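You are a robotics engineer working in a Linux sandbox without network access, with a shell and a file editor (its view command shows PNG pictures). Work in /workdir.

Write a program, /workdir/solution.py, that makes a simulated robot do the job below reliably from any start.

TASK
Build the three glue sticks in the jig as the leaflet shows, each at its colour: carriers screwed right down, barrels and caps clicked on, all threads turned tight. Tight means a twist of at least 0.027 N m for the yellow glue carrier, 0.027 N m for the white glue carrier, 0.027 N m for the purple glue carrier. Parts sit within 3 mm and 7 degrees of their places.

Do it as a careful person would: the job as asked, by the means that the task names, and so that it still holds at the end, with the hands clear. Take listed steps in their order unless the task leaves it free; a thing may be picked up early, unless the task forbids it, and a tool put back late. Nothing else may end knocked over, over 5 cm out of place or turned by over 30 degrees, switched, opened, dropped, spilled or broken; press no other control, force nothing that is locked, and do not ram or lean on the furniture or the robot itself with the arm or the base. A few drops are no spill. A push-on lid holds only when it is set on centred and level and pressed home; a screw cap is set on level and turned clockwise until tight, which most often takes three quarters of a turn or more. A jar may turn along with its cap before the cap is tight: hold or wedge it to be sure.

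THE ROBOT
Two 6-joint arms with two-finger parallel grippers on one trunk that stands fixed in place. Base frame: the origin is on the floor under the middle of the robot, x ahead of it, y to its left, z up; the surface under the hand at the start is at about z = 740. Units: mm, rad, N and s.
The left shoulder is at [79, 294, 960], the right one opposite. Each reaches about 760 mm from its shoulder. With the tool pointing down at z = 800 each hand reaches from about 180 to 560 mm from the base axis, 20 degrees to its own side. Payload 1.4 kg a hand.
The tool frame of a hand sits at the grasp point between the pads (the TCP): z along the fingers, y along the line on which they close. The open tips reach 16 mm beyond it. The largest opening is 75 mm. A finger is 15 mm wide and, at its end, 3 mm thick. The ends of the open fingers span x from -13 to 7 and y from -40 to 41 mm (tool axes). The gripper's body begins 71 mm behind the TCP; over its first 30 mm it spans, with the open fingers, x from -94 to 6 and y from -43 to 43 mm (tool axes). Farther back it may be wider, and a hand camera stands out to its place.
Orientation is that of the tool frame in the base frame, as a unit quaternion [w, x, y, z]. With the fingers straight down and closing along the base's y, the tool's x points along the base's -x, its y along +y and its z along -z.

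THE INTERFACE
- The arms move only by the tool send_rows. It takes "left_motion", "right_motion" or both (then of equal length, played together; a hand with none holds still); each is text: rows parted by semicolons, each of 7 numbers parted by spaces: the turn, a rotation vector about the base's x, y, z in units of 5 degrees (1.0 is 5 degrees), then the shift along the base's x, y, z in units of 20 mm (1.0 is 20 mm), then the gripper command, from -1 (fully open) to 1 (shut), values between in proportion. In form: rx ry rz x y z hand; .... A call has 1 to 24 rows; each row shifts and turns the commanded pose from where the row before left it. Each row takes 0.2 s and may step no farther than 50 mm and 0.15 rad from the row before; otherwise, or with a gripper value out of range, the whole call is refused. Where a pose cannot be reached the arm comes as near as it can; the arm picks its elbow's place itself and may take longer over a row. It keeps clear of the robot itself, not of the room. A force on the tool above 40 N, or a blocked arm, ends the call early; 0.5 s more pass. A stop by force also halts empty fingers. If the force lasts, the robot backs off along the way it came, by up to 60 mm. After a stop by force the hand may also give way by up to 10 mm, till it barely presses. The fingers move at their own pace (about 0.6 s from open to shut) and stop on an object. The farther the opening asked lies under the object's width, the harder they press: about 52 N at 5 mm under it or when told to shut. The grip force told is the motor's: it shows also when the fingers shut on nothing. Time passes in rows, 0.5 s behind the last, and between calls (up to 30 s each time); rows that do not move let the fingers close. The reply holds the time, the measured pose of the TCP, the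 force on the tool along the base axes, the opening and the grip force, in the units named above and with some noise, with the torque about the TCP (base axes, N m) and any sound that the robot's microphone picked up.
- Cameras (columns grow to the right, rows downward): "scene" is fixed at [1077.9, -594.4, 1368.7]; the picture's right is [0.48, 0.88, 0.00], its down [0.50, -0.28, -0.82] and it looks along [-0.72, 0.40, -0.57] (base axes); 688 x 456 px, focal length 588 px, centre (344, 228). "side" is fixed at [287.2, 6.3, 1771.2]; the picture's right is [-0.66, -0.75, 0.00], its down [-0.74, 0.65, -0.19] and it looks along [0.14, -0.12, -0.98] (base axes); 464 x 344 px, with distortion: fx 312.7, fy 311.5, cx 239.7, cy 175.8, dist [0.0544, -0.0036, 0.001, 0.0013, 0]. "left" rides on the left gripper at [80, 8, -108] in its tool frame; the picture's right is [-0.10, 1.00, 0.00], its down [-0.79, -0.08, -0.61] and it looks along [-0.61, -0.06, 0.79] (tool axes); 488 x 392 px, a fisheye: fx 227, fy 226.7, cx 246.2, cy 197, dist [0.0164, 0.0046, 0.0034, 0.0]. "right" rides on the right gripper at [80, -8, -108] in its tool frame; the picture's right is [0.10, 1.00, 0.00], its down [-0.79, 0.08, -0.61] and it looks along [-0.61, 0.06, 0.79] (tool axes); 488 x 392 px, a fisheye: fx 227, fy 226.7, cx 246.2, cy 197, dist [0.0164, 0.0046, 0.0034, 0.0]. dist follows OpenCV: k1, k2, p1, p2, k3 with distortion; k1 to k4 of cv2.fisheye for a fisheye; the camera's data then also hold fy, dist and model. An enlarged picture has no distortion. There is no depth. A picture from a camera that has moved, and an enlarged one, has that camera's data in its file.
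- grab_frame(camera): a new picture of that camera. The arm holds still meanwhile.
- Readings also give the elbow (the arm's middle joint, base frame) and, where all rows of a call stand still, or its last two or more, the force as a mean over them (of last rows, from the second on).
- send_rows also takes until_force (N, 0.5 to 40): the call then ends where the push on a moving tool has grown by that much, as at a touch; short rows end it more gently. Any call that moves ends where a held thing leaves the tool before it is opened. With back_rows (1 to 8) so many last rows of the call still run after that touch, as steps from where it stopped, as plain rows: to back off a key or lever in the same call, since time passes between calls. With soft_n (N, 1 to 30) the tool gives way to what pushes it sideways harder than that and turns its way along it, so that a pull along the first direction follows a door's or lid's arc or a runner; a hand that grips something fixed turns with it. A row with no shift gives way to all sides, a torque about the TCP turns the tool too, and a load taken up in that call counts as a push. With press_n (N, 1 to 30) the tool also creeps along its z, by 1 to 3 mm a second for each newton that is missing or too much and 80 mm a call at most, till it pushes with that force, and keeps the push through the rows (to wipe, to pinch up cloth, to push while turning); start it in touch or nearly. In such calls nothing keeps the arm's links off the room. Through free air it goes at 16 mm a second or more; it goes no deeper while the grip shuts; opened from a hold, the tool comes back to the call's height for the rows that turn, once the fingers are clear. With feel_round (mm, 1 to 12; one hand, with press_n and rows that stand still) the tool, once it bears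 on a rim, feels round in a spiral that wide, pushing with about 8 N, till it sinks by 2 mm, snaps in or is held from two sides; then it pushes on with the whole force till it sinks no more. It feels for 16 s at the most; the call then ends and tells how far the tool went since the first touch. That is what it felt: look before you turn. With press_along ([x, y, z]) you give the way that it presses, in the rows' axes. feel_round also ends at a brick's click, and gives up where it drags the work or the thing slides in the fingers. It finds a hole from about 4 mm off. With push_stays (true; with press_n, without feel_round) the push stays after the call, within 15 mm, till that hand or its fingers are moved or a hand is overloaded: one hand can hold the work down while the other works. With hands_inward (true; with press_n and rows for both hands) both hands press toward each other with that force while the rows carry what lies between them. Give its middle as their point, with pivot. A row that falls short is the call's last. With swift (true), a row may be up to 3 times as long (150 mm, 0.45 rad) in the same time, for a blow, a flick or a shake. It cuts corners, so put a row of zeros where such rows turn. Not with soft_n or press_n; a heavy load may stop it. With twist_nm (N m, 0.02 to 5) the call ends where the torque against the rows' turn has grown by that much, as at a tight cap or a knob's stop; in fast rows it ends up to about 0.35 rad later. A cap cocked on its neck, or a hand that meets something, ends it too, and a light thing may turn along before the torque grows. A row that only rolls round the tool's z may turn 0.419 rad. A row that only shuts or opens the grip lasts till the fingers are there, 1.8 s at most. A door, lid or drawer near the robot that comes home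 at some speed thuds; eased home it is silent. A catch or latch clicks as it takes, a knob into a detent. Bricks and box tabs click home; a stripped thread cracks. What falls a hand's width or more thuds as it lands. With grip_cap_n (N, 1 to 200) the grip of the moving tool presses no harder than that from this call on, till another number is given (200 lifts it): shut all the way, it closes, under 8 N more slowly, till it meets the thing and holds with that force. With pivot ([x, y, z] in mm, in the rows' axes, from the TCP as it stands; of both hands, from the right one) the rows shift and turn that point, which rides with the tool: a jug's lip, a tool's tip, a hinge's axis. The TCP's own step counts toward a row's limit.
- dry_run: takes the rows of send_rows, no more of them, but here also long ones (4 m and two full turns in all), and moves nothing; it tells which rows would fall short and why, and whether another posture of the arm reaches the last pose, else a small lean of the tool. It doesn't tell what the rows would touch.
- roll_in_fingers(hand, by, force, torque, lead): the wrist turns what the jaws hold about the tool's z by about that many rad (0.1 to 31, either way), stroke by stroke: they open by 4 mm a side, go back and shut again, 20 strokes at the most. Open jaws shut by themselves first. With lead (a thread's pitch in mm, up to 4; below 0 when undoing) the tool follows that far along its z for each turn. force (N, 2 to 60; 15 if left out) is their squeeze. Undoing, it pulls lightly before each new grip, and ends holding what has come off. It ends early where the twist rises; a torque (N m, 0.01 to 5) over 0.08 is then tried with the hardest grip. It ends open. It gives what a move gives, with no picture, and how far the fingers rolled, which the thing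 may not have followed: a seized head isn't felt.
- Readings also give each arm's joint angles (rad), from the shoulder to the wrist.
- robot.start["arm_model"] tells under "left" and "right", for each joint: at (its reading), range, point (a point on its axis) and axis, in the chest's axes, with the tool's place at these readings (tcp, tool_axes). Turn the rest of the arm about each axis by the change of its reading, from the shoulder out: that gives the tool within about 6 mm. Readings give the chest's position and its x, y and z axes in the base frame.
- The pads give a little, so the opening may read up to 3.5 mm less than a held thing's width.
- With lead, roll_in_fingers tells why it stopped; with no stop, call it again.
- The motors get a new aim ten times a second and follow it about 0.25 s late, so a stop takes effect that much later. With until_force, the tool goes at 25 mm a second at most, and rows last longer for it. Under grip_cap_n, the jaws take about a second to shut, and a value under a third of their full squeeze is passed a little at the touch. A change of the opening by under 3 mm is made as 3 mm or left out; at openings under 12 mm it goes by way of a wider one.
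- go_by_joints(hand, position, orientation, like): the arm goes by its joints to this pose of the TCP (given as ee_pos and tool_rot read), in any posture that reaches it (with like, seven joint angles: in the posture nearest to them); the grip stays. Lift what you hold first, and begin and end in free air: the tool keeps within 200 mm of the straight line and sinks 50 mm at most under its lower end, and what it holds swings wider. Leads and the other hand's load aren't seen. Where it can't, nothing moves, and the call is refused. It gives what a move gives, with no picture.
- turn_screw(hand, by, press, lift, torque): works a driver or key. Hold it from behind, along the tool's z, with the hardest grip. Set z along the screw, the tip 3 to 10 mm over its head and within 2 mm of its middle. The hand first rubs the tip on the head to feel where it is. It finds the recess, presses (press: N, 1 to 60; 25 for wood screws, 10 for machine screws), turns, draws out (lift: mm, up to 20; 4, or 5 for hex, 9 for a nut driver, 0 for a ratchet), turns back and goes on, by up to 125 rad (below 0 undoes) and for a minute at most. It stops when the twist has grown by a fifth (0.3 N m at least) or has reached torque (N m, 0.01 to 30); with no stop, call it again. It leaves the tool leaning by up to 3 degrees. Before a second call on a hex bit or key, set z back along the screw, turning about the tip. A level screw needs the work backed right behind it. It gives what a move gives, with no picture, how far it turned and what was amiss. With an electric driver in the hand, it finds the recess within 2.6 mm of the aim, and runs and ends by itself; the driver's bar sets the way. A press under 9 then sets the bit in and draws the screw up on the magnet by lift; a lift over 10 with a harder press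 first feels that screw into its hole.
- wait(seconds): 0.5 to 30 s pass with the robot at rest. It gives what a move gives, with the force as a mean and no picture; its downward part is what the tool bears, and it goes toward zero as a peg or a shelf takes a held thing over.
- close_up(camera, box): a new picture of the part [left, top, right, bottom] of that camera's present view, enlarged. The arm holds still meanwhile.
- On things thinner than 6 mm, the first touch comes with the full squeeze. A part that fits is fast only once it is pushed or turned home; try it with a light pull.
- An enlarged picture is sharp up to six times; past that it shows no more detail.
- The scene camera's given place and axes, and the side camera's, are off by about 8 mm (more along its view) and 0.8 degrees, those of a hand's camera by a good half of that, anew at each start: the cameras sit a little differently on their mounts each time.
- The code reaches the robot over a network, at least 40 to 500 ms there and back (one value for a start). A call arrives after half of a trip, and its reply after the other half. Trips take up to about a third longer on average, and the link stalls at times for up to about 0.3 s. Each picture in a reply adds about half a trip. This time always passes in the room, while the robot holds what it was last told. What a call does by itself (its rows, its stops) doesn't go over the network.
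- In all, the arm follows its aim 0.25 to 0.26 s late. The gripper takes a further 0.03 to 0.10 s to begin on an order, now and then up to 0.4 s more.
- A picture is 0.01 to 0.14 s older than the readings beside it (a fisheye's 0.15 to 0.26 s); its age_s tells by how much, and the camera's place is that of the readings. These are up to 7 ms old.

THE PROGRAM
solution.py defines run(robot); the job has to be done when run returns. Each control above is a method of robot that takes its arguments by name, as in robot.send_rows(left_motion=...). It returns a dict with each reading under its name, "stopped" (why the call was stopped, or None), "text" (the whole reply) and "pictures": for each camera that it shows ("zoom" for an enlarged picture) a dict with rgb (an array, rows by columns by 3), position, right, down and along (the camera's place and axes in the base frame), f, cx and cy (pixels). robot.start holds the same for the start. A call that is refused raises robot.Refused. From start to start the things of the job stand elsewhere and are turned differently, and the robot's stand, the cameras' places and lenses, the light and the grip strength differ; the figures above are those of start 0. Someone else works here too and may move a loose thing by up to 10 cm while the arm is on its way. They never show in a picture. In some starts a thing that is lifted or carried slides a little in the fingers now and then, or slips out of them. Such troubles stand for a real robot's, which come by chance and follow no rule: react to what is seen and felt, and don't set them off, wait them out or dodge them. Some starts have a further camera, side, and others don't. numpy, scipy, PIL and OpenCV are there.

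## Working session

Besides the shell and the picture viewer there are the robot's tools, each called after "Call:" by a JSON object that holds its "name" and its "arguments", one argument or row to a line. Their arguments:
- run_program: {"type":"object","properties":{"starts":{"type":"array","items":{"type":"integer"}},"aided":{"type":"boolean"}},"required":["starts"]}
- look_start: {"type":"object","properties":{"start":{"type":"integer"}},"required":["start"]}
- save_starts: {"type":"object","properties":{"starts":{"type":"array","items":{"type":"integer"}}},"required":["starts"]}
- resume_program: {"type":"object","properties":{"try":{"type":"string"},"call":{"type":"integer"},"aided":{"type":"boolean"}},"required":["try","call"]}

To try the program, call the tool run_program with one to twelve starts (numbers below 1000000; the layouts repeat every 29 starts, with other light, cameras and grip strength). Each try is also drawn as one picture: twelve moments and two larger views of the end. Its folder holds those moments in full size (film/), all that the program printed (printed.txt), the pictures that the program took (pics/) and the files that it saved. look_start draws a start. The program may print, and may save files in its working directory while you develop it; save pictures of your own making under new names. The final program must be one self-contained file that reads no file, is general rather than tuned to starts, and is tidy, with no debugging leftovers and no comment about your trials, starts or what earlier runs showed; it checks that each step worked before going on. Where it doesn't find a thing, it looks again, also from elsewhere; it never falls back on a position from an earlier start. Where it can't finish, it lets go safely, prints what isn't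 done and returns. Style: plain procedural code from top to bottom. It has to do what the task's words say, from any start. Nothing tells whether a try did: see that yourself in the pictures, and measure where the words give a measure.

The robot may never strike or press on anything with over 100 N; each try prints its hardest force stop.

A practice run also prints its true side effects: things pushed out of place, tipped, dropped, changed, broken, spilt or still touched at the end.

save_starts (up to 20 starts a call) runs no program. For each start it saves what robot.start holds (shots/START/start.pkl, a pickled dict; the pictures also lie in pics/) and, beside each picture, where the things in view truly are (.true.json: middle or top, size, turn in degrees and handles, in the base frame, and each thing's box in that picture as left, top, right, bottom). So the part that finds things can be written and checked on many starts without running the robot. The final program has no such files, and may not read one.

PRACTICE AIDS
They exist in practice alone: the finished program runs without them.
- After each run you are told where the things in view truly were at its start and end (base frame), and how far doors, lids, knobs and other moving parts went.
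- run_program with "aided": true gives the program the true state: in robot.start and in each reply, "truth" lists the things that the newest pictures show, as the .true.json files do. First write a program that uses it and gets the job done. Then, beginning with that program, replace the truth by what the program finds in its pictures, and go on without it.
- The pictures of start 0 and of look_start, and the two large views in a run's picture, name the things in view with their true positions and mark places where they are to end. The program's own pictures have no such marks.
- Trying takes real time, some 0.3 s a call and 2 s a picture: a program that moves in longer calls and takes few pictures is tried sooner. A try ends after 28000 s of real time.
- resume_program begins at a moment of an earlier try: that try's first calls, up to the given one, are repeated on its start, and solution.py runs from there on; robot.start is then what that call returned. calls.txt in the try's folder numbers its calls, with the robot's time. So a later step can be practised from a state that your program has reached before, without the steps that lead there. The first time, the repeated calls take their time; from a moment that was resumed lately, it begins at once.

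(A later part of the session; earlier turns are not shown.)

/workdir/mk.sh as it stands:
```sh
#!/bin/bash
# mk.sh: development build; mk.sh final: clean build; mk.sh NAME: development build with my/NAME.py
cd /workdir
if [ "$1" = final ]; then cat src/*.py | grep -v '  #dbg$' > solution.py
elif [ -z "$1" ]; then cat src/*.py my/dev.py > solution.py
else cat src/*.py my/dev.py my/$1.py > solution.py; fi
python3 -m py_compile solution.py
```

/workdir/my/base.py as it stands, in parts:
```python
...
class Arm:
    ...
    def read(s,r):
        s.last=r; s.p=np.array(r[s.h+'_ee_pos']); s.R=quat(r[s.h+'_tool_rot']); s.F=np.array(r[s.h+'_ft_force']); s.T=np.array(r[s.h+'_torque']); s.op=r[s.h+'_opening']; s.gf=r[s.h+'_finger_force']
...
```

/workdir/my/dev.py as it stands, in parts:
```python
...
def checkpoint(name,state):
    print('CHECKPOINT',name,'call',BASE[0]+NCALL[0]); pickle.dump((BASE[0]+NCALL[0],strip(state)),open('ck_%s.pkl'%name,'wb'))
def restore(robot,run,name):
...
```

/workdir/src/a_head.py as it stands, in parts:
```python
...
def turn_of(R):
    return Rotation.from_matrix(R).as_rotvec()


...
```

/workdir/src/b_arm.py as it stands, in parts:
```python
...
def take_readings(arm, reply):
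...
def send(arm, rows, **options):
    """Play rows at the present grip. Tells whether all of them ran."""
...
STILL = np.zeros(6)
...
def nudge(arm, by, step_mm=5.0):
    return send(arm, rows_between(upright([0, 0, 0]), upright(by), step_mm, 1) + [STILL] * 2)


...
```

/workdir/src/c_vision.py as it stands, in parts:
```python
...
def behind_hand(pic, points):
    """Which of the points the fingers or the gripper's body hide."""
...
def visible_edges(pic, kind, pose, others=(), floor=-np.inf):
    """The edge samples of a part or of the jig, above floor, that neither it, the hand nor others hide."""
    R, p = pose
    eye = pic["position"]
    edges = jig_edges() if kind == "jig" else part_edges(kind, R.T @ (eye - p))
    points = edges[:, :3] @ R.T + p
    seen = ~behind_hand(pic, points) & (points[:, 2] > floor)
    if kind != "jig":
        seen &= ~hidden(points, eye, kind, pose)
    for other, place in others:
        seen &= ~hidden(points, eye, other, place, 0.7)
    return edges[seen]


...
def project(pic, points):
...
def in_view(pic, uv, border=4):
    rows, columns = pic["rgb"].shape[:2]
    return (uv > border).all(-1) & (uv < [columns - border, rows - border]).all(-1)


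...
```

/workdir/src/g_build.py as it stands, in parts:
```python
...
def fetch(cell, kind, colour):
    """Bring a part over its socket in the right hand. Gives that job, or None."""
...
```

```bash
cd /workdir && sed -n 1,215p runs/026_start0/out.txt | sed -e 's/^#[0-9]* #\([0-9]*\) */\1 /' -e 's/held \[[^]]*\] F/F/' | cut -c1-170 | grep -v '^offsets' | head -n 200
```

```text
mount right 0.99 [ 4.5  -7.37 -1.68]
mount left 0.9787234042553191 [-4.31  5.24  6.1 ]
1 #2 #3 #4 #5 #6 #7 #8 seen right [('barrel', 'purple', 88, [482.0, -628.0, 744.0]), ('barrel', 'white', 128, [512.0, -480.0, 744.0]), ('barrel', 'yellow', 125, [496.0, -
10 #11 #12 #13 #14 #15 #16 #17 seen right [('carrier', 'purple', 47, [425.0, 183.0, 744.0]), ('carrier', 'white', 48, [398.0, 112.0, 744.0]), ('carrier', 'yellow', 47, [3
CHECKPOINT knob_white call 63
== plan knob white right [15.   38.97  0.48] [ 465.24 -198.11  752.49] t 78.7
#18 seen right [('core', 'yellow', 21, [516.0, -18.0, 744.0]), ('knob', 'white', 37, [444.0, 12.0, 744.0]), ('knob', 'yellow', 36, [471.0, 83.0, 744.0])]
#19 gauge knob [443.33  10.95 746.25] ax [-0.06 -0.34] yaw 39.1 0.78
#20 gauge knob [442.    11.95 745.9 ] ax [-0.11 -0.46] yaw 39.2 0.81
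gripped knob white held [ 4.24  0.   23.93] ax [-14.61  -0.02] yaw 0.3 y 0.8295789151669055 opening 25.9
#21 lifted [ 4.34 -0.11 22.83] ax [-14.82  -0.14] yaw 0.7 0.84
23 sight [ 1.63  1.97 21.99] lean [0.75 0.22] yaw 0.1 m 0.95 0.80 F [0.2 1.  2.1]
25 sight [-0.93 -0.84 11.86] lean [-0.48  0.21] yaw -0.0 m 0.95 0.78 F [ 1.9 -0.3 -1.3]
27 sight [1.3  0.2  9.15] lean [ 0.51 -0.35] yaw -0.1 m 0.95 0.87 F [-2.9 -0.1  0.8]
29 sight [-0.64 -1.87 12.73] lean [-0.14  0.13] yaw 0.1 m 0.97 0.84 F [ 2.8  1.4 -0.9]
31 sight [ 1.56  0.42 12.72] lean [ 0.52 -0.21] yaw 0.1 m 0.96 0.80 F [-2.2 -0.6  0. ]
33 sight [-2.09 -0.13  5.94] lean [-0.81  0.03] yaw -0.1 m 0.84 0.83 F [-0.2 -0.2 -1.3]
35 sight [ 0.51  1.44 16.95] lean [0.95 0.27] yaw 0.2 m 0.97 0.81 F [-0.3  0.6 -0.3]
37 sight [-0.02 -0.46  9.63] lean [-0.55 -0.35] yaw -0.1 m 0.95 0.84 F [ 2.6  1.7 -1.2]
39 sight [ 1.41 -1.06  9.66] lean [0.39 0.12] yaw -0.1 m 0.95 0.87 F [-3.1 -1.3  1. ]
41 sight [-1.56 -0.82 11.59] lean [-0.15  0.12] yaw -0.1 m 0.96 0.79 F [2.9 1.1 0.4]
43 sight [ 1.01  1.62 10.06] lean [-0.07 -0.37] yaw 0.0 m 0.96 0.82 F [-2.5 -0.4  0.6]
45 sight [ 0.09 -0.13  0.69] lean [0.58 0.18] yaw -0.0 m 0.92 0.83 F [-0.5  0.1  1.7]
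47 free knob [ 0.03 -0.1   0.29] lean [ 0.01 -0.05] m 0.93 0.82
INSTALLED knob white True 0.29285498689512224
CHECKPOINT knob_yellow call 101
== plan knob yellow right [20.   38.44  0.61] [ 463.49 -116.81  753.28] t 124.5
#48 seen right [('core', 'purple', 25, [543.0, 53.0, 744.0]), ('knob', 'yellow', 49, [472.0, 84.0, 744.0])]
#49 gauge knob [470.84  82.09 747.77] ax [-0.09 -0.41] yaw 39.1 0.78
#50 gauge knob [470.86  83.65 748.75] ax [-0.19 -0.58] yaw 39.1 0.83
gripped knob yellow held [ 5.03  0.   25.56] ax [-19.6   -0.03] yaw -0.5 y 0.1906021707320349 opening 25.8
#51 lifted [ 4.5  -0.1  24.13] ax [-19.27  -0.2 ] yaw 1.3 0.91
53 sight [-2.57 -0.42 22.39] lean [-0.66 -0.47] yaw 0.7 m 0.91 0.90 F [-0.4  0.1  0.8]
55 sight [ 0.13  0.02 13.91] lean [-0.67 -0.18] yaw -0.0 m 0.94 0.85 F [-2.1 -1.6  0.5]
57 sight [ 0.32  0.31 10.94] lean [-0.78 -0.28] yaw 0.0 m 0.91 0.84 F [0.6 0.6 1.1]
59 sight [-0.46  0.04  7.64] lean [-0.66 -0.23] yaw -0.0 m 0.90 0.86 F [0.5 0.  1.4]
61 sight [ 0.41  0.41 12.65] lean [-0.68 -0.21] yaw 0.1 m 0.94 0.84 F [ 2.2  0.  -1.9]
63 sight [ 0.59  0.51 12.46] lean [-0.74 -0.25] yaw 0.1 m 0.93 0.81 F [ 1.4 -0.6  0.3]
65 sight [-0.56  0.24  7.99] lean [-0.66 -0.34] yaw -0.2 m 0.93 0.86 F [0.8 0.2 0.6]
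67 sight [0.3  0.38 0.3 ] lean [-0.69 -0.29] yaw -0.3 m 0.88 0.84 F [ 1.2 -0.6  1.2]
69 free knob [0.01 0.35 0.28] lean [-0.07 -0.02] m 0.89 0.82
INSTALLED knob yellow True 0.275647822603446
CHECKPOINT knob_purple call 131
== plan knob purple left [ 20.   -20.14 -56.36] [ 364.91 -158.2   741.2 ] t 158.7
#70 seen left [('core', 'white', 69, [566.0, 126.0, 744.0]), ('knob', 'purple', 65, [493.0, 153.0, 744.0])]
#71 gauge knob [493.08 151.2  742.13] ax [-0.33 -0.22] yaw 38.8 0.85
#72 gauge knob [493.41 151.31 741.88] ax [-0.14 -0.27] yaw 39.1 0.84
gripped knob purple held [ 5.56  0.   24.23] ax [-20.36  -0.03] yaw 60.3 y 0.00013443526910350556 opening 25.9
#73 lifted [ 4.57  0.02 24.99] ax [-20.35  -0.53] yaw 62.7 0.86
set down [ 366.32 -158.49  739.37] goal [ 364.91 -158.2   741.2 ] steps 7 force 0.9 [ 1.5 -4.1  2.4]
== plan knob purple right [15.    3.53  0.47] [ 465.88 -277.39  753.53] t 202.5
#74 seen right [('knob', 'purple', 50, [365.0, -156.0, 744.0])]
#75 gauge knob [ 366.48 -154.98  740.25] ax [-0.25 -0.27] yaw 4.0 0.84
#76 gauge knob [ 366.2  -155.57  740.57] ax [-0.13 -0.13] yaw 3.9 0.91
gripped knob purple held [ 2.66 -0.   24.25] ax [-15.03  -0.  ] yaw -0.0 y -1.4103270924078117 opening 25.9
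#77 lifted [ 1.97 -0.03 23.7 ] ax [-14.92  -0.22] yaw 1.8 0.88
79 sight [ 2.94  0.25 24.54] lean [-0.25 -0.13] yaw -0.0 m 0.94 0.84 F [-0.3 -0.6  1.5]
81 sight [-0.26  0.17 13.69] lean [-0.17 -0.14] yaw -0.0 m 0.94 0.81 F [-1.1  0.5  1.1]
83 sight [-0.23  0.17 11.5 ] lean [-0.2  -0.08] yaw -0.0 m 0.92 0.78 F [-0.4 -1.3  0.8]
85 sight [-0.46  0.15  7.43] lean [-0.13 -0.07] yaw -0.0 m 0.93 0.79 F [0.  0.3 1.3]
87 sight [-0.56  0.17 11.69] lean [ 0.   -0.06] yaw -0.0 m 0.93 0.79 F [ 0.5 -0.6 -1.1]
89 sight [ 1.14  0.25 10.54] lean [-0.16 -0.05] yaw 0.0 m 0.92 0.85 F [-0.7 -0.5  1.3]
91 sight [-0.19 -0.4  13.33] lean [0.53 0.24] yaw 0.0 m 0.91 0.84 F [-1.2 -0.7 -0.4]
93 sight [-0.74 -0.34 10.19] lean [-0.18  0.21] yaw -0.0 m 0.93 0.84 F [ 2.3 -0.2 -1.1]
95 sight [0.92 2.25 9.64] lean [ 0.42 -0.84] yaw 0.3 m 0.92 0.85 F [-2.7  0.3  0.7]
97 sight [-0.55 -1.44 12.31] lean [-0.11  0.14] yaw -0.2 m 0.93 0.85 F [ 2.   0.  -1.4]
99 sight [ 0.8   1.17 13.15] lean [ 0.55 -0.65] yaw 0.2 m 0.92 0.88 F [-2.9  0.9  0.7]
101 sight [-1.67 -1.23  6.05] lean [-0.29  0.32] yaw -0.0 m 0.80 0.77 F [ 2.4  0.8 -1. ]
103 sight [0.46 0.42 2.8 ] lean [ 0.69 -0.39] yaw -0.0 m 0.91 0.84 F [-2.   0.3  0.5]
105 sight [ 0.33 -0.31  1.51] lean [ 1.39 -1.06] yaw -0.3 m 0.91 0.80 F [ 1.5 -0.8 -0.6]
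107 free knob [ 0.37 -0.32  0.25] lean [0.06 0.06] m 0.92 0.85
INSTALLED knob purple True 0.25091842691927013
CHECKPOINT carrier_yellow call 201
== plan carrier yellow right [15.   47.67 24.31] [ 463.04 -117.72  771.67] t 258.6
#108 seen right [('carrier', 'white', 50, [396.0, 113.0, 744.0]), ('carrier', 'yellow', 46, [368.0, 41.0, 744.0])]
#109 gauge carrier [367.09  40.2  746.12] ax [-0.16 -0.17] yaw -0.0 0.81
#110 gauge carrier [367.    40.88 745.46] ax [-0.15 -0.25] yaw -0.0 0.74
gripped carrier yellow held [ 2.19  0.   20.42] ax [-14.73  -0.  ] yaw -47.7 y 0.295993139722043 opening 23.4
#111 lifted [ 2.27 -0.06 20.03] ax [-14.47  -0.18] yaw -46.0 0.81
113 sight [-1.68 -0.86 75.22] lean [0.42 0.62] yaw -23.9 m 0.99 0.97 F [-0.3  0.7  0.5]
115 sight [-1.97  0.29 66.92] lean [-0.09 -0.24] yaw -23.9 m 0.98 0.99 F [1.7 1.8 0.1]
117 sight [ 1.33  1.15 64.64] lean [ 0.01 -0.01] yaw -23.9 m 0.98 0.99 F [-3.5 -0.3  0.2]
119 sight [ 0.46 -1.75 66.73] lean [-0.26  1.09] yaw -24.0 m 0.99 0.99 F [ 0.6 -0.4 -1.3]
121 sight [-0.93  0.88 63.72] lean [-0.15  0.  ] yaw -23.8 m 0.98 0.94 F [ 2.5  1.7 -0.3]
123 sight [ 0.09 -0.01 54.8 ] lean [ 0.61 -0.36] yaw -23.9 m 0.97 0.97 F [ 0.  -0.2  0.8]
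125 sight [ 0.34 -0.72 44.9 ] lean [-0.29  0.04] yaw -23.9 m 0.96 0.93 F [1.7 0.3 0.8]
strokes 14.999999999999998 [104.43 -55.57]
127 free carrier [-0.13 -0.6  44.36] lean [-0.07 -0.16] m 0.87 0.91
129 free carrier [ 0.23 -0.13 41.27] lean [-0.03 -0.18] m 0.86 0.92
131 free carrier [-0.02  0.05 38.03] lean [ 0.02 -0.23] m 0.86 0.85
133 free carrier [ 0.2  -0.53 35.42] lean [-0.07 -0.08] m 0.86 0.86
135 free carrier [ 0.13 -0.24 32.13] lean [-0.07 -0.21] m 0.86 0.87
137 free carrier [-0.07  0.15 28.68] lean [ 0.12 -0.17] m 0.88 0.79
139 free carrier [ 0.21 -0.59 26.18] lean [ 0.08 -0.11] m 0.85 0.87
141 free carrier [ 0.25 -0.42 22.97] lean [-0.04 -0.15] m 0.84 0.75
143 free carrier [ 0.01  0.07 19.72] lean [-0.01 -0.26] m 0.87 0.80
145 free carrier [-0.07  0.06 19.79] lean [ 0.06 -0.06] m 0.97 0.80
INSTALLED carrier yellow True 19.792898293161784
CHECKPOINT carrier_white call 283
== plan carrier white right [15.   50.83 14.24] [ 464.64 -197.19  772.9 ] t 422.2
#146 seen right [('carrier', 'white', 47, [394.0, 113.0, 744.0])]
#147 gauge carrier [392.84 111.63 747.12] ax [-0.13 -0.13] yaw -0.0 0.84
#148 gauge carrier [393.   111.82 747.14] ax [-0.11 -0.18] yaw -0.0 0.70
gripped carrier white held [ 2.42 -0.   19.27] ax [-15.04  -0.01] yaw -50.9 y -0.16971056877503088 opening 23.3
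#149 lifted [ 1.77 -0.08 19.35] ax [-14.53  -0.14] yaw -49.8 0.78
151 sight [ 0.15 -0.72 78.12] lean [-0.4   0.19] yaw 22.8 m 0.97 0.94 F [-2.8 -0.3  0. ]
153 sight [ 0.56 -0.02 70.58] lean [-0.36  0.24] yaw 22.8 m 0.97 0.94 F [-2.  -1.5 -0.3]
155 sight [ 0.64  0.88 65.79] lean [-0.29  0.31] yaw 22.9 m 0.97 0.92 F [ 0.8 -0.1  0.3]
157 sight [ 0.4   0.83 62.57] lean [-0.29  0.38] yaw 22.9 m 0.96 0.94 F [ 0.6 -0.4  1.3]
159 sight [-0.57  0.6  54.48] lean [-0.4   0.42] yaw 22.8 m 0.96 0.94 F [-0.1  0.3  1.2]
161 sight [-0.09 -0.28 44.49] lean [-0.28 -0.22] yaw 22.7 m 0.91 0.92 F [-1.1 -0.1  0.5]
strokes 14.999999999999998 [ 94.03 -65.97]
163 free carrier [-0.07 -0.06 44.3 ] lean [-0.02 -0.13] m 0.84 0.92
165 free carrier [ 0.08 -0.19 41.45] lean [ 0.02 -0.01] m 0.84 0.85
167 free carrier [ 0.07 -0.15 38.27] lean [ 0.07 -0.17] m 0.85 0.90
169 free carrier [ 0.06 -0.34 35.37] lean [ 0.05 -0.02] m 0.86 0.82
171 free carrier [-0.01 -0.21 32.05] lean [-0.09 -0.21] m 0.87 0.86
173 free carrier [ 0.07 -0.21 29.03] lean [ 0.03 -0.01] m 0.84 0.86
175 free carrier [-0.03  0.09 25.54] lean [-0.01 -0.23] m 0.85 0.84
177 free carrier [ 0.1  -0.26 22.89] lean [-0.  -0.1] m 0.86 0.80
179 free carrier [-0.06 -0.02 19.77] lean [ 0.06 -0.2 ] m 0.87 0.79
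181 free carrier [-0.08  0.11 19.85] lean [-0.09 -0.06] m 0.91 0.78
INSTALLED carrier white True 19.851321020072533
CHECKPOINT carrier_purple call 363
== plan carrier purple right [30.   52.92  3.08] [ 465.02 -278.11  772.73] t 585.3
#182 seen right [('carrier', 'purple', 45, [423.0, 185.0, 744.0])]
#183 gauge carrier [420.69 181.1  749.08] ax [-0.13 -0.24] yaw 0.0 0.82
#184 gauge carrier [421.59 179.94 749.78] ax [-0.18 -0.41] yaw -0.0 0.77
gripped carrier purple held [ 6.32 -0.   21.97] ax [-29.89  -0.07] yaw -52.8 y -0.4253823369555789 opening 23.2
#185 lifted [ 5.04 -0.12 25.02] ax [-29.2   -0.12] yaw -52.8 0.80
187 sight [-1.02 -0.85 76.09] lean [1.14 0.45] yaw 9.3 m 0.93 0.95 F [-0.2  0.8  1. ]
189 sight [-0.48  0.56 69.25] lean [ 0.25 -0.23] yaw 9.5 m 0.94 0.99 F [ 1.3 -0.3  0.7]
191 sight [-0.57 -0.79 65.08] lean [-0.52  0.06] yaw 9.4 m 0.92 0.97 F [2.4 0.1 0.5]
193 sight [ 0.89 -0.88 64.73] lean [0.16 0.18] yaw 9.4 m 0.94 0.99 F [-1.3 -0.3  1.8]
195 sight [-0.64  0.78 67.23] lean [0.49 0.21] yaw 9.5 m 0.91 0.95 F [ 0.7 -1.3 -1.3]
197 sight [-0.34  0.84 67.44] lean [0.45 0.26] yaw 9.5 m 0.90 0.97 F [ 0.4 -0.4  0.3]
199 sight [ 0.27  0.82 63.8 ] lean [0.49 0.21] yaw 9.5 m 0.91 1.00 F [0.4 0.7 0.9]
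201 sight [-0.3   0.33 53.92] lean [ 0.29 -0.22] yaw 9.5 m 0.92 0.99 F [-0.3  0.7  1.2]
203 sight [ 0.16 -0.55 44.82] lean [ 0.11 -0.08] yaw 9.5 m 0.90 0.92 F [-0.6  0.6  0.7]
strokes 14.999999999999998 [ 82.99 -77.01]
205 free carrier [ 0.49  0.4  44.02] lean [ 0.02 -0.26] m 0.88 0.95
207 free carrier [ 0.12  0.46 40.91] lean [-0.12 -0.17] m 0.89 0.90
209 free carrier [ 0.02  0.07 38.09] lean [ 0.01 -0.2 ] m 0.87 0.91
211 free carrier [-0.06 -0.24 35.14] lean [ 0.07 -0.11] m 0.89 0.89
213 free carrier [ 0.04  0.27 31.68] lean [-0.03 -0.22] m 0.89 0.85
215 free carrier [-0.04  0.15 28.79] lean [-0.01 -0.22] m 0.89 0.85
217 free carrier [ 0.01 -0.03 25.77] lean [ 0.01 -0.16] m 0.89 0.90
219 free carrier [-0.05  0.2  22.5 ] lean [ 0.1  -0.23] m 0.89 0.82
221 free carrier [-0.03 -0.12 19.91] lean [ 0.08 -0.19] m 0.89 0.84
223 free carrier [ 0.09 -0.11 19.58] lean [ 0.03 -0.04] m 0.97 0.82
INSTALLED carrier purple True 19.584007261489205
CHECKPOINT core_yellow call 449
== plan core yellow right [15.   31.7  24.14] [ 463.02 -119.24  783.41] t 757.1
#224 seen right [('core', 'purple', 23, [544.0, 52.0, 744.0]), ('core', 'yellow', 72, [518.0, -16.0, 744.0])]
#225 gauge core [517.16 -15.45 744.79] ax [-0.22 -0.41] yaw 0.0 0.95
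#226 gauge core [517.46 -15.35 745.3 ] ax [-0.29 -0.38] yaw 0.0 0.98
gripped core yellow held [ 9.52  0.   51.68] ax [-14.26  -0.  ] yaw -31.7 y 0.34108995956057697 opening 23.3
#227 lifted [11.08 -0.07 52.2 ] ax [-14.32  -0.06] yaw -31.3 0.96
229 sight [ 0.12 -2.76 74.18] lean [-0.51 -0.17] yaw -8.3 m 0.96 0.95 F [2.1 1.2 0.6]
231 sight [-0.03  0.9  70.82] lean [-0.46 -0.2 ] yaw -8.2 m 0.95 0.99 F [-1.  -1.3 -0.2]
233 sight [-1.09  0.49 65.89] lean [-0.43 -0.17] yaw -8.2 m 0.97 0.98 F [ 0.2 -0.5  0.6]
235 sight [-0.53  0.76 63.74] lean [-0.42 -0.16] yaw -8.2 m 0.97 0.98 F [-1.4 -0.3  0. ]
237 sight [-0.49  0.24 51.79] lean [-0.43 -0.15] yaw -8.3 m 0.99 1.00 F [0.8 0.2 0.8]
239 sight [ 0.79  0.13 32.73] lean [-0.53 -0.2 ] yaw -8.2 m 0.99 0.96 F [-0.1 -0.3  0.4]
241 free core [-0.17 -0.32 31.54] lean [ 0.07 -0.02] m 1.00 0.97
INSTALLED core yellow True 31.54037811384194
CHECKPOINT core_purple call 475
== plan core purple right [30.   36.07  3.12] [ 466.12 -277.8   784.74] t 789.4
#242 seen right [('core', 'purple', 75, [547.0, 55.0, 744.0]), ('core', 'white', 30, [572.0, 123.0, 744.0])]
#243 gauge core [546.47  52.98 746.16] ax [-0.33 -0.43] yaw 0.0 0.98
#244 gauge core [545.48  53.33 746.61] ax [-0.4  -0.46] yaw 0.0 0.99
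gripped core purple held [21.05  0.   48.52] ax [-29.49  -0.02] yaw -36.1 y 0.6514206489176217 opening 23.5
#245 lifted [22.7   0.09 48.02] ax [-29.67  -0.2 ] yaw -35.5 1.00
247 sight [ 0.35 -0.29 77.  ] lean [1.   0.75] yaw 26.2 m 0.99 1.00 F [ 0.  -0.1  0.5]
249 sight [-0.06  2.3  67.23] lean [0.12 0.11] yaw 26.3 m 0.90 0.96 F [1.8 1.5 0.9]
251 sight [-0.61 -0.4  65.99] lean [-0.25 -0.69] yaw 26.1 m 0.92 0.96 F [ 2.5  0.8 -0.1]
253 sight [ 0.3  -0.83 64.25] lean [-0.23  0.11] yaw 26.3 m 0.89 0.98 F [-3.3 -0.1  0. ]
255 sight [-0.04 -0.07 52.6 ] lean [ 0.76 -0.  ] yaw 26.3 m 0.88 0.97 F [-0.3 -0.4  0.5]
257 sight [ 0.13  0.06 31.73] lean [-0.59 -0.19] yaw 26.3 m 0.90 0.97 F [-1.9 -0.3  1.9]
259 free core [ 0.23  0.03 31.4 ] lean [0.17 0.22] m 0.89 0.97
INSTALLED core purple True 31.402161193478037
CHECKPOINT core_white call 501
== plan core white left [ 20.   -19.11 -40.  ] [368.32  41.35 744.04] t 821.9
#260 seen left [('core', 'white', 74, [567.0, 126.0, 744.0])]
#261 gauge core [569.31 124.56 742.54] ax [-0.3  -0.24] yaw -0.0 0.95
#262 gauge core [567.77 124.41 740.95] ax [-0.06 -0.32] yaw -0.0 0.97
gripped core white held [14.21  0.   49.76] ax [-20.14  -0.03] yaw 18.9 y 0.13557181003824326 opening 23.6
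#263 lifted [13.15  0.35 49.76] ax [-20.11  -0.47] yaw 21.3 0.99
set down [370.01  40.19 742.45] goal [368.32  41.35 744.04] steps 6 force -0.5 [-1.5  0.4 -0.2]
== plan core white right [15.   47.63 13.97] [ 465.23 -199.03  783.94] t 864.4
#264 seen right [('core', 'white', 74, [371.0, 46.0, 744.0])]
#265 gauge core [369.53  45.35 745.33] ax [-0.05 -0.51] yaw 0.0 0.94
#266 gauge core [370.93  43.72 745.44] ax [-0.06 -0.61] yaw 0.0 0.96
gripped core white held [10.65 -0.   50.94] ax [-14.58  -0.01] yaw -47.6 y -0.08012988053411618 opening 23.5
#267 lifted [11.23 -0.03 50.42] ax [-14.47  -0.04] yaw -47.8 0.96
269 sight [ 1.3  -1.41 79.14] lean [0.28 0.15] yaw 25.6 m 0.95 0.96 F [-0.8  1.1  2.1]
271 sight [-2.14 -0.85 66.75] lean [-0.2   0.01] yaw 25.7 m 0.96 0.98 F [ 2.9 -0.2  0.1]
273 sight [ 1.57  0.88 64.91] lean [ 0.18 -0.12] yaw 25.8 m 0.96 0.97 F [-2.8 -0.2  0. ]
275 sight [-0.99  0.07 67.28] lean [-0.15  0.13] yaw 25.8 m 0.96 0.94 F [ 3.7  0.5 -1.2]
277 sight [ 1.84  1.82 67.85] lean [ 0.24 -0.07] yaw 25.9 m 0.96 0.96 F [-3.1 -0.9 -0.7]
```

```bash
cd /workdir && head -n 34 runs/026_start5/out.txt | cut -c1-700; tail -n 8 runs/026_start5/calls_full.txt | cut -c1-200
```

```text
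mount right 1.0 [-0.78 -1.74  2.47]
offsets right [-0.    0.04  0.04  0.02  2.75 -0.67] [ 423.74 -161.04  752.  ] -2.9345012021693035 0.023469927221553846
offsets right [-0.   -0.21  0.15  0.05  1.63 -3.34] [ 420.55 -155.92  752.56] 0.1001476581611326 0.504893103418455
offsets right [ 0.   -0.15  0.13  0.02  1.7  -3.32] [ 420.96 -156.07  752.45] 0.08571307892273447 0.4669696378268412
offsets right [-0.   -0.31  0.33 -0.03  1.68 -3.41] [ 420.23 -155.96  752.33] 0.19875202317096402 0.4866776204068004
offsets right [-0.03 -0.31  0.4  -0.1   1.69 -3.44] [ 420.46 -156.09  752.14] 0.1571056786468196 0.5412969998583416
offsets right [-0.02 -0.2   0.3  -0.13  1.77 -3.34] [ 421.27 -156.42  752.18] 0.015638360559262765 0.5804277893012798
offsets right [-0.   -0.23  0.37 -0.18  1.83 -3.27] [ 421.27 -156.73  752.06] -0.08522211498306975 0.580928737639318
mount left 0.979381443298969 [-0.93  0.04  0.09]
offsets left [-0.    0.57 -0.41 -2.31  1.77 -0.63] [ 435.24 -144.45  752.22] 0.48491482567993144 0.03688554049022286
offsets left [ 0.    0.13  0.64 -2.89  1.56 -0.87] [ 434.35 -144.6   751.89] 0.36610970861594383 0.591531453321043
offsets left [ 0.    0.36  0.25 -2.85  1.34 -1.4 ] [ 434.24 -146.48  751.42] -0.3314476709975075 0.7798119391417458
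offsets left [ 0.01  0.33  0.41 -2.98  1.32 -1.4 ] [ 434.03 -146.79  750.8 ] -0.27211377869081677 0.7101357472631149
offsets left [ 0.02  0.62 -0.05 -2.84  1.23 -1.54] [ 434.14 -148.06  750.46] -0.4832844571177948 0.7591700010912854
offsets left [ 0.02  0.28  0.4  -2.99  1.36 -1.29] [ 433.76 -146.88  750.78] -0.2649390869692839 0.8075592510928589
offsets left [ 0.01  0.31  0.38 -2.98  1.34 -1.34] [ 433.9  -146.85  750.72] -0.34030629430218656 0.7720950520686418
#0 #1 #2 #3 #4 #5 #6 #7 #8 seen right [('barrel', 'purple', 114, [406.0, -517.0, 744.0]), ('barrel', 'white', 127, [461.0, -377.0, 744.0]), ('barrel', 'yellow', 120, [434.0, -447.0, 744.0]), ('cap', 'purple', 62, [327.0, -405.0, 744.0]), ('cap', 'white', 54, [354.0, -335.0, 744.0]), ('cap', 'yellow', 51, [299.0, -475.0, 744.0])]
#9 #10 #11 #12 #13 #14 #15 #16 #17 seen right [('carrier', 'purple', 46, [293.0, 214.0, 744.0]), ('carrier', 'white', 46, [330.0, 148.0, 744.0]), ('carrier', 'yellow', 46, [368.0, 83.0, 744.0]), ('core', 'purple', 75, [470.0, 229.0, 744.0]), ('core', 'white', 76, [432.0, 295.0, 744.0]), ('core', 'yellow', 77, [507.0, 163.0, 744.0]), ('knob', 'purple', 60, [363.0, 255.0, 744.0]), ('knob', 'white', 44, [438.0, 124.0, 744.0]), ('knob', 'yellow', 48, [400.0, 189.0, 744.0])]
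CHECKPOINT knob_white call 63
== plan knob white right [25.   29.89 -0.09] [ 421.27 -156.73  752.46] t 95.6
#18 seen right [('core', 'yellow', 27, [507.0, 159.0, 744.0]), ('knob', 'white', 36, [441.0, 121.0, 744.0]), ('knob', 'yellow', 53, [403.0, 188.0, 744.0])]
#19 gauge knob [438.99 120.01 746.96] ax [-0.17 -0.4 ] yaw 29.6 0.78
#20 gauge knob [437.22 121.3  747.17] ax [-0.23 -0.46] yaw 29.8 0.86
gripped knob white held [ 4.88  0.   23.72] ax [-24.41  -0.06] yaw 0.0 y 0.8509494624527463 opening 25.7
#21 lifted [ 4.52  0.1  22.44] ax [-24.56  -0.53] yaw 2.4 0.92
#22 #23   sight [ 0.8   2.32 22.33] lean [0.49 0.4 ] yaw -0.0 m 0.97 0.87 held [ 4.33  0.13 22.71] F [0.9 1.1 0.9]
#24 #25   sight [-0.18 -0.04 14.43] lean [ 0.04 -0.21] yaw -0.1 m 0.97 0.87 held [ 4.48  0.11 22.61] F [0.8 0.1 0. ]
#26 #27   sight [ 0.06 -1.06 10.65] lean [-0.02  0.08] yaw 0.1 m 0.94 0.85 held [ 4.48  0.11 22.6 ] F [ 0.  -0.2  0.5]
#28 #29   sight [-0.43 -1.23  7.79] lean [0.09 0.12] yaw 0.2 m 0.94 0.88 held [ 4.48  0.12 22.63] F [-0.3 -0.6  2.2]
#30 #31   sight [-0.16  0.47 12.3 ] lean [-0.38 -0.18] yaw -0.0 m 0.95 0.86 held [ 4.46  0.15 22.65] F [ 0.7  0.9 -1.3]
#32 #33   sight [ 1.05  1.08 12.82] lean [0.33 0.13] yaw -0.0 m 0.96 0.84 held [ 4.49  0.14 22.59] F [-2.9 -2.3 -0.4]
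#34 #35   sight [-0.77  0.19  7.07] lean [-0.29 -0.15] yaw 0.0 m 0.93 0.85 held [ 4.45  0.13 22.67] F [0.5 0.3 0. ]
#36 #37   sight [-0.01  0.57 13.7 ] lean [0.16 0.04] yaw 0.0 m 0.96 0.85 held [ 4.46  0.16 22.65] F [ 1.4  0.3 -1.8]
#38 #39   sight [-1.46 -0.16 11.12] lean [-0.12 -0.04] yaw 0.0 m 0.94 0.89 held [ 4.44  0.14 22.68] F [ 1.8  0.6 -0.7]
  [106 167s] send_rows r {} [387.6, 185.4, 863.9] F [-3.3, -5.2, -0.5] T [0.06, 0.02, -0.01] op 48.8 0.0  
  [108 169s] send_rows r {} [393.6, 190.9, 830.3] F [1.3, 1.9, 0.1] T [-0.01, 0.0, -0.01] op 48.8 0.0  
  [110 172s] send_rows r {} [390.2, 189.1, 780.7] F [-1.1, -1.9, 0.9] T [-0.05, 0.0, 0.01] op 48.8 0.1  
  [112 174s] send_rows r {} [391.1, 190.1, 771.4] F [-0.3, 0.4, 0.7] T [-0.01, -0.01, 0.03] op 48.8 0.0  
  [113 177s] send_rows r {'grip_cap_n': 25} [391.0, 191.6, 771.5] F [5.9, 9.9, -0.4] T [-0.09, 0.06, 0.01] op 25.7 26.0  
  [114 178s] send_rows r {} [391.5, 191.3, 771.1] F [-2.7, -3.5, -0.2] T [0.04, 0.0, 0.03] op 25.7 26.0  
  [115 180s] send_rows r {} [391.0, 189.8, 787.6] F [0.5, 0.2, -1.1] T [0.04, -0.06, 0.02] op 25.7 26.1  
  [117 185s] send_rows r {} [413.7, -73.5, 799.8] F [-0.2, -0.8, 0.9] T [-0.03, -0.01, 0.01] op 25.7 26.0  
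```

```bash
cd /workdir && sed -n 216,400p runs/026_start0/out.txt | sed -e 's/^#[0-9]* #\([0-9]*\) */\1 /' -e 's/held \[[^]]*\] F/F/' -e 's/ yaw [-0-9.]* m/ m/' | cut -c1-150 | grep -v 'gauge\|seen \|CHECK' | awk '/== plan barrel/{f=1} f' | head -n 120; ls runs/026_start0; sed -n 76,84p runs/026_start0/calls.txt | cut -c1-400
```

```text
== plan barrel white right [ 15.   -21.68  14.1 ] [ 464.98 -198.12  766.68] t 915.9
gripped barrel white held [ 6.66  0.   38.23] ax [-14.55   0.01] yaw 21.7 y 0.8054406026420224 opening 29.8
#295 lifted [ 4.83 -0.31 37.16] ax [-14.58   0.47] yaw 17.7 0.76
297 sight [ -0.89   0.62 118.55] lean [ 0.25 -0.18] m 1.00 0.89 F [-2.7  1.1 -0.4]
299 sight [  0.94  -1.08 106.94] lean [-0.8   0.14] m 0.99 0.89 F [3.4 0.  1.1]
301 sight [  1.43  -0.49 106.8 ] lean [0.23 0.12] m 1.00 0.89 F [-3.1 -0.8 -0.8]
303 sight [ -0.88  -0.02 100.31] lean [-0.62 -0.28] m 0.99 0.86 F [ 3.5  0.8 -0.3]
305 sight [ 0.1   0.32 94.82] lean [ 0.93 -0.02] m 0.99 0.80 F [-5.5 -2.1 -0.4]
307 sight [ 0.08 -0.18 35.58] lean [-0.8  -0.06] m 0.96 0.90 F [ 0.  -0.5  0.5]
309 sight [ 1.4   0.66 27.6 ] lean [0.98 0.19] m 0.98 0.81 F [-2.8 -0.8  0.8]
311 sight [-0.27  0.18 19.77] lean [-0.96 -0.23] m 0.93 0.79 F [3.6 0.6 3.8]
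313 sight [-0.21  0.18 19.62] lean [-1.03 -0.28] m 0.94 0.83 F [0.7 1.  3.2]
315 sight [-0.26  0.14 19.14] lean [-0.74 -0.21] m 0.94 0.79 F [2.1 1.6 5.3]
317 sight [-0.25  0.1  18.66] lean [-0.67 -0.23] m 0.96 0.82 F [2.5 0.7 7.9]
319 sight [-0.37  0.05 18.54] lean [-0.63 -0.19] m 0.92 0.79 F [ 0.7  1.4 11.6]
321 sight [-0.36  0.05 17.99] lean [-0.4  -0.19] m 0.91 0.80 F [-1.3  0.2 12. ]
323 sight [-0.38  0.02 17.35] lean [-0.23 -0.14] m 0.91 0.82 F [-1.3  0.2 16.4]
325 sight [-0.61 -0.09 16.89] lean [-0.23 -0.14] m 0.94 0.78 F [ 1.6  0.6 19.5]
  [607 966s] send_rows r {} [463.2, -200.3, 801.3] F [0.1, 0.2, 19.5] T [0.03, -0.11, 0.01] op 29.8 51.6  heard: snap
pressed 24  snap
327 free barrel [ 0.02 -0.   14.18] lean [-0.21 -0.08] m 0.91 0.85
INSTALLED barrel white True 14.176555518981104
== plan barrel yellow right [ 15.   -29.93  24.25] [ 464.1  -117.79  766.43] t 974.9
gripped barrel yellow held [ 7.72  0.   39.57] ax [-15.03   0.02] yaw 29.9 y 0.27639502157188645 opening 29.8
#331 lifted [ 7.95 -0.47 38.62] ax [-15.12   0.57] yaw 25.5 0.79
333 sight [ -0.82   0.04 113.01] lean [0.21 0.27] m 0.96 0.86 F [-0.3  0.3  1. ]
335 sight [ -0.27   0.22 110.66] lean [0.38 0.28] m 0.98 0.91 F [-0.6  0.7  1.4]
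337 sight [  0.38   0.42 105.42] lean [0.21 0.24] m 0.97 0.89 F [-0.6  0.   1.6]
339 sight [ -0.09   0.22 101.35] lean [0.58 0.23] m 0.98 0.93 F [0.5 0.3 1.2]
341 sight [-0.94 -0.72 91.35] lean [-0.03 -0.03] m 0.97 0.88 F [2.8 1.4 0.2]
343 sight [ 1.54  0.29 39.32] lean [-0.04 -0.1 ] m 0.99 0.89 F [-0.4  0.5  1.6]
345 sight [ 1.8  -1.65 38.15] lean [ 0.03 -0.14] m 0.99 0.89 F [ 0.5  0.1 -0.4]
347 sight [ 0.72  0.32 28.62] lean [ 0.01 -0.12] m 1.00 0.93 F [-0.1  0.   1.3]
349 sight [ 0.2   0.16 20.92] lean [-0.09 -0.1 ] m 0.99 0.87 F [ 0.4 -0.3  2.4]
351 sight [ 0.18  0.15 19.8 ] lean [-0.12 -0.07] m 0.99 0.90 F [2.1 1.  2.6]
353 sight [ 0.15  0.14 18.75] lean [-0.23  0.07] m 0.97 0.84 F [-0.9 -1.   6. ]
355 sight [ 0.1   0.11 18.41] lean [-0.19  0.09] m 0.99 0.84 F [0.6 0.5 9.8]
357 sight [ 0.09  0.11 17.45] lean [-0.12  0.02] m 0.99 0.86 F [ 1.9  1.3 14.2]
359 sight [ 0.03  0.12 16.86] lean [0.13 0.08] m 0.99 0.89 F [-1.3 -0.8 15.8]
361 sight [ 0.01  0.08 15.39] lean [0.27 0.21] m 0.97 0.87 F [ 0.  -0.9 18.2]
  [656 1030s] send_rows r {} [465.1, -117.6, 803.6] F [1.3, 0.1, 21.5] T [-0.07, 0.17, 0.04] op 29.8 51.5  heard: snap
pressed 21  snap
363 free barrel [-0.18  0.05 14.06] lean [-0.15 -0.03] m 0.96 0.85
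INSTALLED barrel yellow True 14.055251414103168
== plan barrel purple right [ 15.   -37.86   3.19] [ 465.75 -277.29  766.79] t 1037.9
gripped barrel purple held [ 7.41 -0.   37.43] ax [-14.93   0.02] yaw 37.8 y -0.1508147089484737 opening 29.9
#367 lifted [ 8.48 -0.04 37.42] ax [-15.03  -0.01] yaw 37.9 0.87
369 sight [ -1.22   2.66 114.03] lean [ 0.05 -0.05] m 0.99 0.88 F [-3.2  0.3  0. ]
371 sight [ -0.41   1.08 109.88] lean [-0.25 -0.03] m 1.00 0.84 F [ 1.8 -0.2  0.5]
373 sight [  0.34  -0.03 105.49] lean [0.07 0.16] m 1.00 0.84 F [0.9 0.8 1. ]
375 sight [  1.12  -0.37 101.57] lean [ 0.08 -0.41] m 1.00 0.89 F [ 1.6  0.3 -0.3]
377 sight [ -0.16  -2.36 107.59] lean [-0.2   0.46] m 1.00 0.82 F [-0.4  0.1 -1.9]
379 sight [  0.21   0.51 107.68] lean [ 0.22 -0.18] m 0.99 0.82 F [-3.7  0.   0.7]
381 sight [ -1.32  -0.19 100.54] lean [-0.61  0.12] m 0.99 0.88 F [ 3.7 -0.1 -0.4]
383 sight [ 0.74  0.06 94.45] lean [0.41 0.14] m 1.00 0.88 F [-2.5 -0.8 -0.5]
385 sight [ 0.83  1.01 37.99] lean [-0.1  -0.12] m 0.98 0.82 F [0.5 0.2 0.9]
387 sight [-0.18 -0.26 27.3 ] lean [0.22 0.16] m 0.92 0.85 F [-0.9 -0.4  1.6]
389 sight [ 0.14  0.06 20.34] lean [-0.72  0.05] m 0.90 0.82 F [3.5 0.7 2.1]
391 sight [ 0.21  0.15 19.77] lean [-0.93 -0.06] m 0.90 0.81 F [3.7 0.1 2.6]
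393 sight [ 0.16  0.14 19.18] lean [-0.61 -0.11] m 0.91 0.82 F [-2.   0.3  4.1]
395 sight [ 0.12  0.13 18.84] lean [-0.8  -0.08] m 0.89 0.83 F [ 1.6  0.3 10.2]
397 sight [ 0.17  0.09 18.39] lean [-0.45 -0.13] m 0.91 0.80 F [-1.5  0.2 12.5]
399 sight [ 0.21  0.06 17.71] lean [-0.57 -0.21] m 0.91 0.85 F [-1.7  0.3 15.8]
401 sight [ 0.23  0.06 17.11] lean [-0.48 -0.25] m 0.92 0.84 F [ 0.4  0.6 18.3]
403 sight [ 0.09  0.09 16.48] lean [-0.02 -0.16] m 0.88 0.84 F [-0.2  0.4 22. ]
405 sight [ 0.16  0.11 16.  ] lean [ 0.47 -0.19] m 0.92 0.82 F [ 0.7  0.7 23.9]
  [713 1096s] send_rows r {} [463.7, -279.5, 800.6] F [2.4, -0.9, 24.8] T [-0.05, 0.23, 0.04] op 29.9 51.6  heard: snap
pressed 27  snap
407 free barrel [ 0.22 -0.01 13.97] lean [-0.2  -0.02] m 0.92 0.90
INSTALLED barrel purple True 13.972339364286086
== plan cap white right [ 15.   -24.5   14.12] [ 464.06 -198.26  835.37] t 1105.4
gripped cap white held [ 4.52  0.   25.71] ax [-14.96   0.01] yaw 24.4 y 0.4463195232470696 opening 31.8
#411 lifted [ 4.77 -0.19 24.93] ax [-15.1    0.37] yaw 21.6 0.98
413 sight [ -2.03  -2.07 112.09] lean [-0.31  0.23] m 0.95 0.94 F [-2.9 -0.6 -0.6]
415 sight [ -0.05  -1.47 107.55] lean [-0.19  0.22] m 0.96 0.90 F [ 0.  -0.4  0.6]
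417 sight [  1.02   0.16 102.33] lean [0.08 0.1 ] m 0.95 0.95 F [-3.1 -1.6 -0.8]
419 sight [-1.17  0.51 98.56] lean [-0.1  -0.14] m 0.96 0.91 F [ 3.8  0.7 -0.5]
421 sight [  1.45   0.89 107.63] lean [-0.06  0.04] m 0.95 0.90 F [-2.9 -1.1 -0.3]
423 sight [ -0.59   1.29 103.26] lean [1.03 0.01] m 0.95 0.92 F [-2.8 -0.8 -1. ]
425 sight [-0.66  0.65 98.48] lean [ 0.09 -0.18] m 0.95 0.88 F [3.  0.1 0.4]
427 sight [  1.1   -1.14 106.83] lean [-0.37  0.31] m 0.96 0.92 F [-1.3 -0.6 -0.2]
429 sight [  0.39   0.27 104.22] lean [ 0.28 -0.03] m 0.95 0.93 F [-3.1  0.1 -0.6]
431 sight [-1.67 -0.03 97.92] lean [-0.46 -0.27] m 0.95 0.91 F [ 3.5  1.6 -0.6]
433 sight [  1.38  -0.14 107.67] lean [0.02 0.02] m 0.95 0.93 F [-3.  -0.9  0.4]
435 sight [ -0.7    0.03 101.72] lean [-0.08 -0.18] m 0.95 0.92 F [3.2 2.2 0. ]
437 sight [  1.5   -1.45 102.19] lean [-0.12  0.41] m 0.95 0.93 F [-3.3 -0.3 -0.5]
439 sight [-0.97  1.16 91.85] lean [ 0.32 -0.28] m 0.96 0.86 F [0.4 0.2 1.3]
441 sight [ 0.57 -0.28 84.18] lean [-0.68  0.02] m 0.95 0.89 F [ 3.3 -0.1  1.5]
443 sight [ 0.48 -0.23 84.06] lean [-0.57  0.06] m 0.94 0.92 F [-0.7  0.2  2.2]
445 sight [ 0.31 -0.24 84.05] lean [-0.25  0.15] m 0.96 0.87 F [ 1.8 -0.6  3.9]
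447 sight [ 0.12 -0.25 84.03] lean [-0.41  0.12] m 0.95 0.87 F [-0.2  1.2  6.6]
449 sight [ 0.06 -0.27 83.89] lean [-0.21  0.16] m 0.95 0.87 F [ 2.7  1.  11.4]
  [770 1159s] send_rows r {} [467.6, -198.3, 860.4] F [1.9, 0.7, 12.3] T [0.03, 0.11, -0.02] op 31.8 29.9  heard: snap
pressed 15  snap
451 free cap [ 0.04 -0.06 83.22] lean [-0.15  0.04] m 0.95 0.84
INSTALLED cap white True 83.2159299389009
== plan cap purple right [ 15.   -34.99   3.09] [ 465.71 -278.    835.69] t 1166.9
gripped cap purple held [ 3.76  0.   26.01] ax [-14.69   0.02] yaw 35.1 y 0.9654753303913424 opening 32.2
#455 lifted [ 1.94 -0.23 24.88] ax [-14.52   0.71] yaw 29.7 0.96
457 sight [  1.67   0.94 115.07] lean [-0.54  0.14] m 0.99 0.95 F [-0.2  0.   1.6]
459 sight [ -1.22  -0.29 105.93] lean [ 0.29 -0.06] m 0.98 0.93 F [ 0.3 -0.5 -0.7]
461 sight [  0.17  -0.69 102.49] lean [-0.03  0.08] m 0.97 0.93 F [0.2 0.4 0.8]
463 sight [ 0.03  1.19 99.71] lean [-0.08 -0.55] m 0.98 0.90 F [-3.8  0.  -0.5]
465 sight [ -0.08  -0.98 104.72] lean [0.06 0.11] m 0.99 0.92 F [4.2 0.2 0. ]
467 sight [ -0.56  -0.04 103.95] lean [ 0.05 -0.16] m 1.00 0.96 F [3.2 0.3 0. ]
469 sight [  1.12  -0.31 101.21] lean [-0.43 -0.07] m 0.99 0.90 F [-0.7 -0.5  0.7]
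471 sight [  0.17   0.33 105.41] lean [0.63 0.25] m 0.99 0.86 F [-0.2  0.8 -0.1]
473 sight [ -1.02   0.86 101.81] lean [-0.56  0.05] m 0.98 0.92 F [ 3.4  1.2 -0.5]
475 sight [  0.9    0.31 101.8 ] lean [0.46 0.03] m 0.98 0.90 F [-3.2  0.4 -0.5]
477 sight [ -1.2   -0.6  104.89] lean [-0.24 -0.11] m 0.98 0.90 F [ 4.2  0.6 -0.8]
479 sight [  1.86  -1.52 104.6 ] lean [0.61 0.23] m 0.99 0.93 F [-3.6 -0.5  0. ]
481 sight [-1.39 -0.92 98.47] lean [-0.75  0.08] m 0.97 0.88 F [ 4.7 -0.1 -0.1]
483 sight [ 0.9  -0.05 93.05] lean [ 0.75 -0.09] m 0.98 0.89 F [-3.3 -0.1  0. ]
485 sight [-0.19  0.68 84.63] lean [-1.1  -0.15] m 1.00 0.93 F [ 5.9 -0.2 -0.2]
487 sight [-0.86  0.49 84.27] lean [-0.89 -0.1 ] m 0.98 0.94 F [-2.8 -0.3  0.2]
489 sight [-0.13  0.58 84.05] lean [-0.75 -0.13] m 0.98 0.91 F [-1.5  0.2  4.2]
491 sight [ 0.23  0.44 83.94] lean [-0.5  -0.08] m 0.97 0.90 F [-2.6  1.1  5.8]
493 sight [ 0.33  0.41 83.87] lean [-0.43 -0.08] m 0.98 0.87 F [ 2.4  0.2 11.4]
495 sight [ 0.33  0.48 83.83] lean [-0.43 -0.09] m 0.97 0.88 F [ 1.   0.5 13.8]
  [829 1223s] send_rows r {} [464.2, -279.9, 858.9] F [2.2, -0.3, 15.9] T [0.03, 0.08, 0.0] op 32.2 30.1  heard: snap
calls.txt
calls_full.txt
ck_barrel_purple.pkl
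ck_barrel_white.pkl
ck_barrel_yellow.pkl
ck_cap_purple.pkl
ck_cap_white.pkl
ck_cap_yellow.pkl
ck_carrier_purple.pkl
ck_carrier_white.pkl
ck_carrier_yellow.pkl
ck_core_purple.pkl
ck_core_white.pkl
ck_core_yellow.pkl
ck_knob_purple.pkl
ck_knob_white.pkl
ck_knob_yellow.pkl
film
film.png
notes.pkl
out.txt
pics
printed.txt
solution.py
76 101.9 s close_up
77 103.8 s send_rows
78 103.9 s close_up
79 105.6 s send_rows
80 105.7 s close_up
81 107.4 s send_rows
82 107.5 s close_up
83 109.0 s send_rows
84 109.1 s close_up
```

```bash
cd /workdir && grep CHECKPOINT runs/026_start0/out.txt | tr '\n' ';'; python3 - <<'E'
import re
s=open('src/c_vision.py').read()
s=s.replace("""    seen = ~behind_hand(pic, points) & (points[:, 2] > floor)
""","""    seen = ~behind_hand(pic, points) & (points[:, 2] > floor) & in_view(pic, project(pic, points), -150)
""")
open('src/c_vision.py','w').write(s)
E
cat > my/e_hunt.py <<'E'
def body(robot):
    cell=restore(robot,'026_start0','knob_white')
    job=fetch(cell,'knob','white'); arm=job.arm
    checkpoint('held',job)
    def rep(tag):
        d=arm.read[1]-arm.aim[1]; r=np.degrees(turn_of(arm.read[0]@arm.aim[0].T))
        print(tag,'read',arm.read[1],'d',d,'r',r,'J',np.degrees(arm.joints),'F',arm.force)
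    rep('start')
    for i in range(6): send(arm,[STILL]); rep('still1')
    for i in range(4): send(arm,[STILL]*6); rep('still6')
    for i in range(3): take_readings(arm,robot.wait(seconds=1)); rep('wait')
    for by in [(1,0,0),(1,0,0),(-1,0,0),(-1,0,0),(0,1,0),(0,-1,0),(0,0,-3),(0,0,-3),(0,0,-3),(0,0,9),(0,0,-3),(0,0,-3),(0,0,6)]:
        nudge(arm,np.array(by,float)); rep(str(by))
    for a in [.5,.5,.5,-.5,-.5,-.5,0,0,0]:
        send(arm,[np.r_[0,a/5,0,0,0,0]]+[STILL]*2); rep('rot %.1f'%a)
E
./mk.sh e_hunt
```

```text
CHECKPOINT knob_white call 63;CHECKPOINT knob_yellow call 101;CHECKPOINT knob_purple call 131;CHECKPOINT carrier_yellow call 201;CHECKPOINT carrier_white call 283;CHECKPOINT carrier_purple call 363;CHECKPOINT core_yellow call 449;CHECKPOINT core_purple call 475;CHECKPOINT core_white call 501;CHECKPOINT barrel_white call 565;CHECKPOINT barrel_yellow call 614;CHECKPOINT barrel_purple call 663;CHECKPOINT cap_white call 720;CHECKPOINT cap_purple call 777;CHECKPOINT cap_yellow call 836;
```

Call:
{"name": "resume_program", "arguments": {
  "try": "026_start0",
  "call": 63
}}

```text
start 0: the program ran to its end; ended at 147 s after 47 calls; force stops 0; side effects: wj white knob is still touched; picture: runs/027_start0/film.png
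truly, at the start (base frame, mm): yellow twist knob middle [476.0, 78.0, 774.0], turned -111.0 degrees; yellow glue core middle [523.0, -21.0, 778.0], turned -111.0 degrees; white twist knob middle [449.0, 8.0, 774.0], turned -111.0 degrees; white glue core middle [578.0, 118.0, 778.0], turned -111.0 degrees; purple twist knob middle [503.0, 147.0, 774.0], turned -111.0 degrees; purple glue core middle [550.0, 49.0, 778.0], turned -111.0 degrees; yellow glue carrier middle [374.0, 37.0, 750.0], turned -111.0 degrees; yellow stick barrel middle [500.0, -552.0, 786.0], turned -103.0 degrees; yellow sample cap middle [371.0, -599.0, 758.0], turned -103.0 degrees; white glue carrier middle [401.0, 107.0, 750.0], turned -111.0 degrees; white stick barrel middle [516.0, -479.0, 786.0], turned -103.0 degrees; white sample cap middle [404.0, -453.0, 758.0], turned -103.0 degrees; purple glue carrier middle [429.0, 177.0, 750.0], turned -111.0 degrees; purple stick barrel middle [483.0, -625.0, 786.0], turned -103.0 degrees; purple sample cap middle [388.0, -526.0, 758.0], turned -103.0 degrees; kitting tray middle [476.0, 78.0, 745.0], turned -111.0 degrees
truly, at the end (base frame, mm): yellow twist knob middle [476.0, 78.0, 774.0], turned -111.0 degrees; yellow glue core middle [523.0, -21.0, 778.0], turned -111.0 degrees; white twist knob middle [471.0, -199.0, 802.0], turned -150.0 degrees; white glue core middle [578.0, 118.0, 778.0], turned -111.0 degrees; purple twist knob middle [503.0, 147.0, 774.0], turned -111.0 degrees; purple glue core middle [550.0, 49.0, 778.0], turned -111.0 degrees; yellow glue carrier middle [374.0, 37.0, 750.0], turned -111.0 degrees; yellow stick barrel middle [500.0, -552.0, 786.0], turned -103.0 degrees; yellow sample cap middle [371.0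, -599.0, 758.0], turned -103.0 degrees; white glue carrier middle [401.0, 107.0, 750.0], turned -111.0 degrees; white stick barrel middle [516.0, -479.0, 786.0], turned -103.0 degrees; white sample cap middle [404.0, -453.0, 758.0], turned -103.0 degrees; purple glue carrier middle [429.0, 177.0, 750.0], turned -111.0 degrees; purple stick barrel middle [483.0, -625.0, 786.0], turned -103.0 degrees; purple sample cap middle [388.0, -526.0, 758.0], turned -103.0 degrees; kitting tray middle [476.0, 78.0, 745.0], turned -111.0 degrees
```

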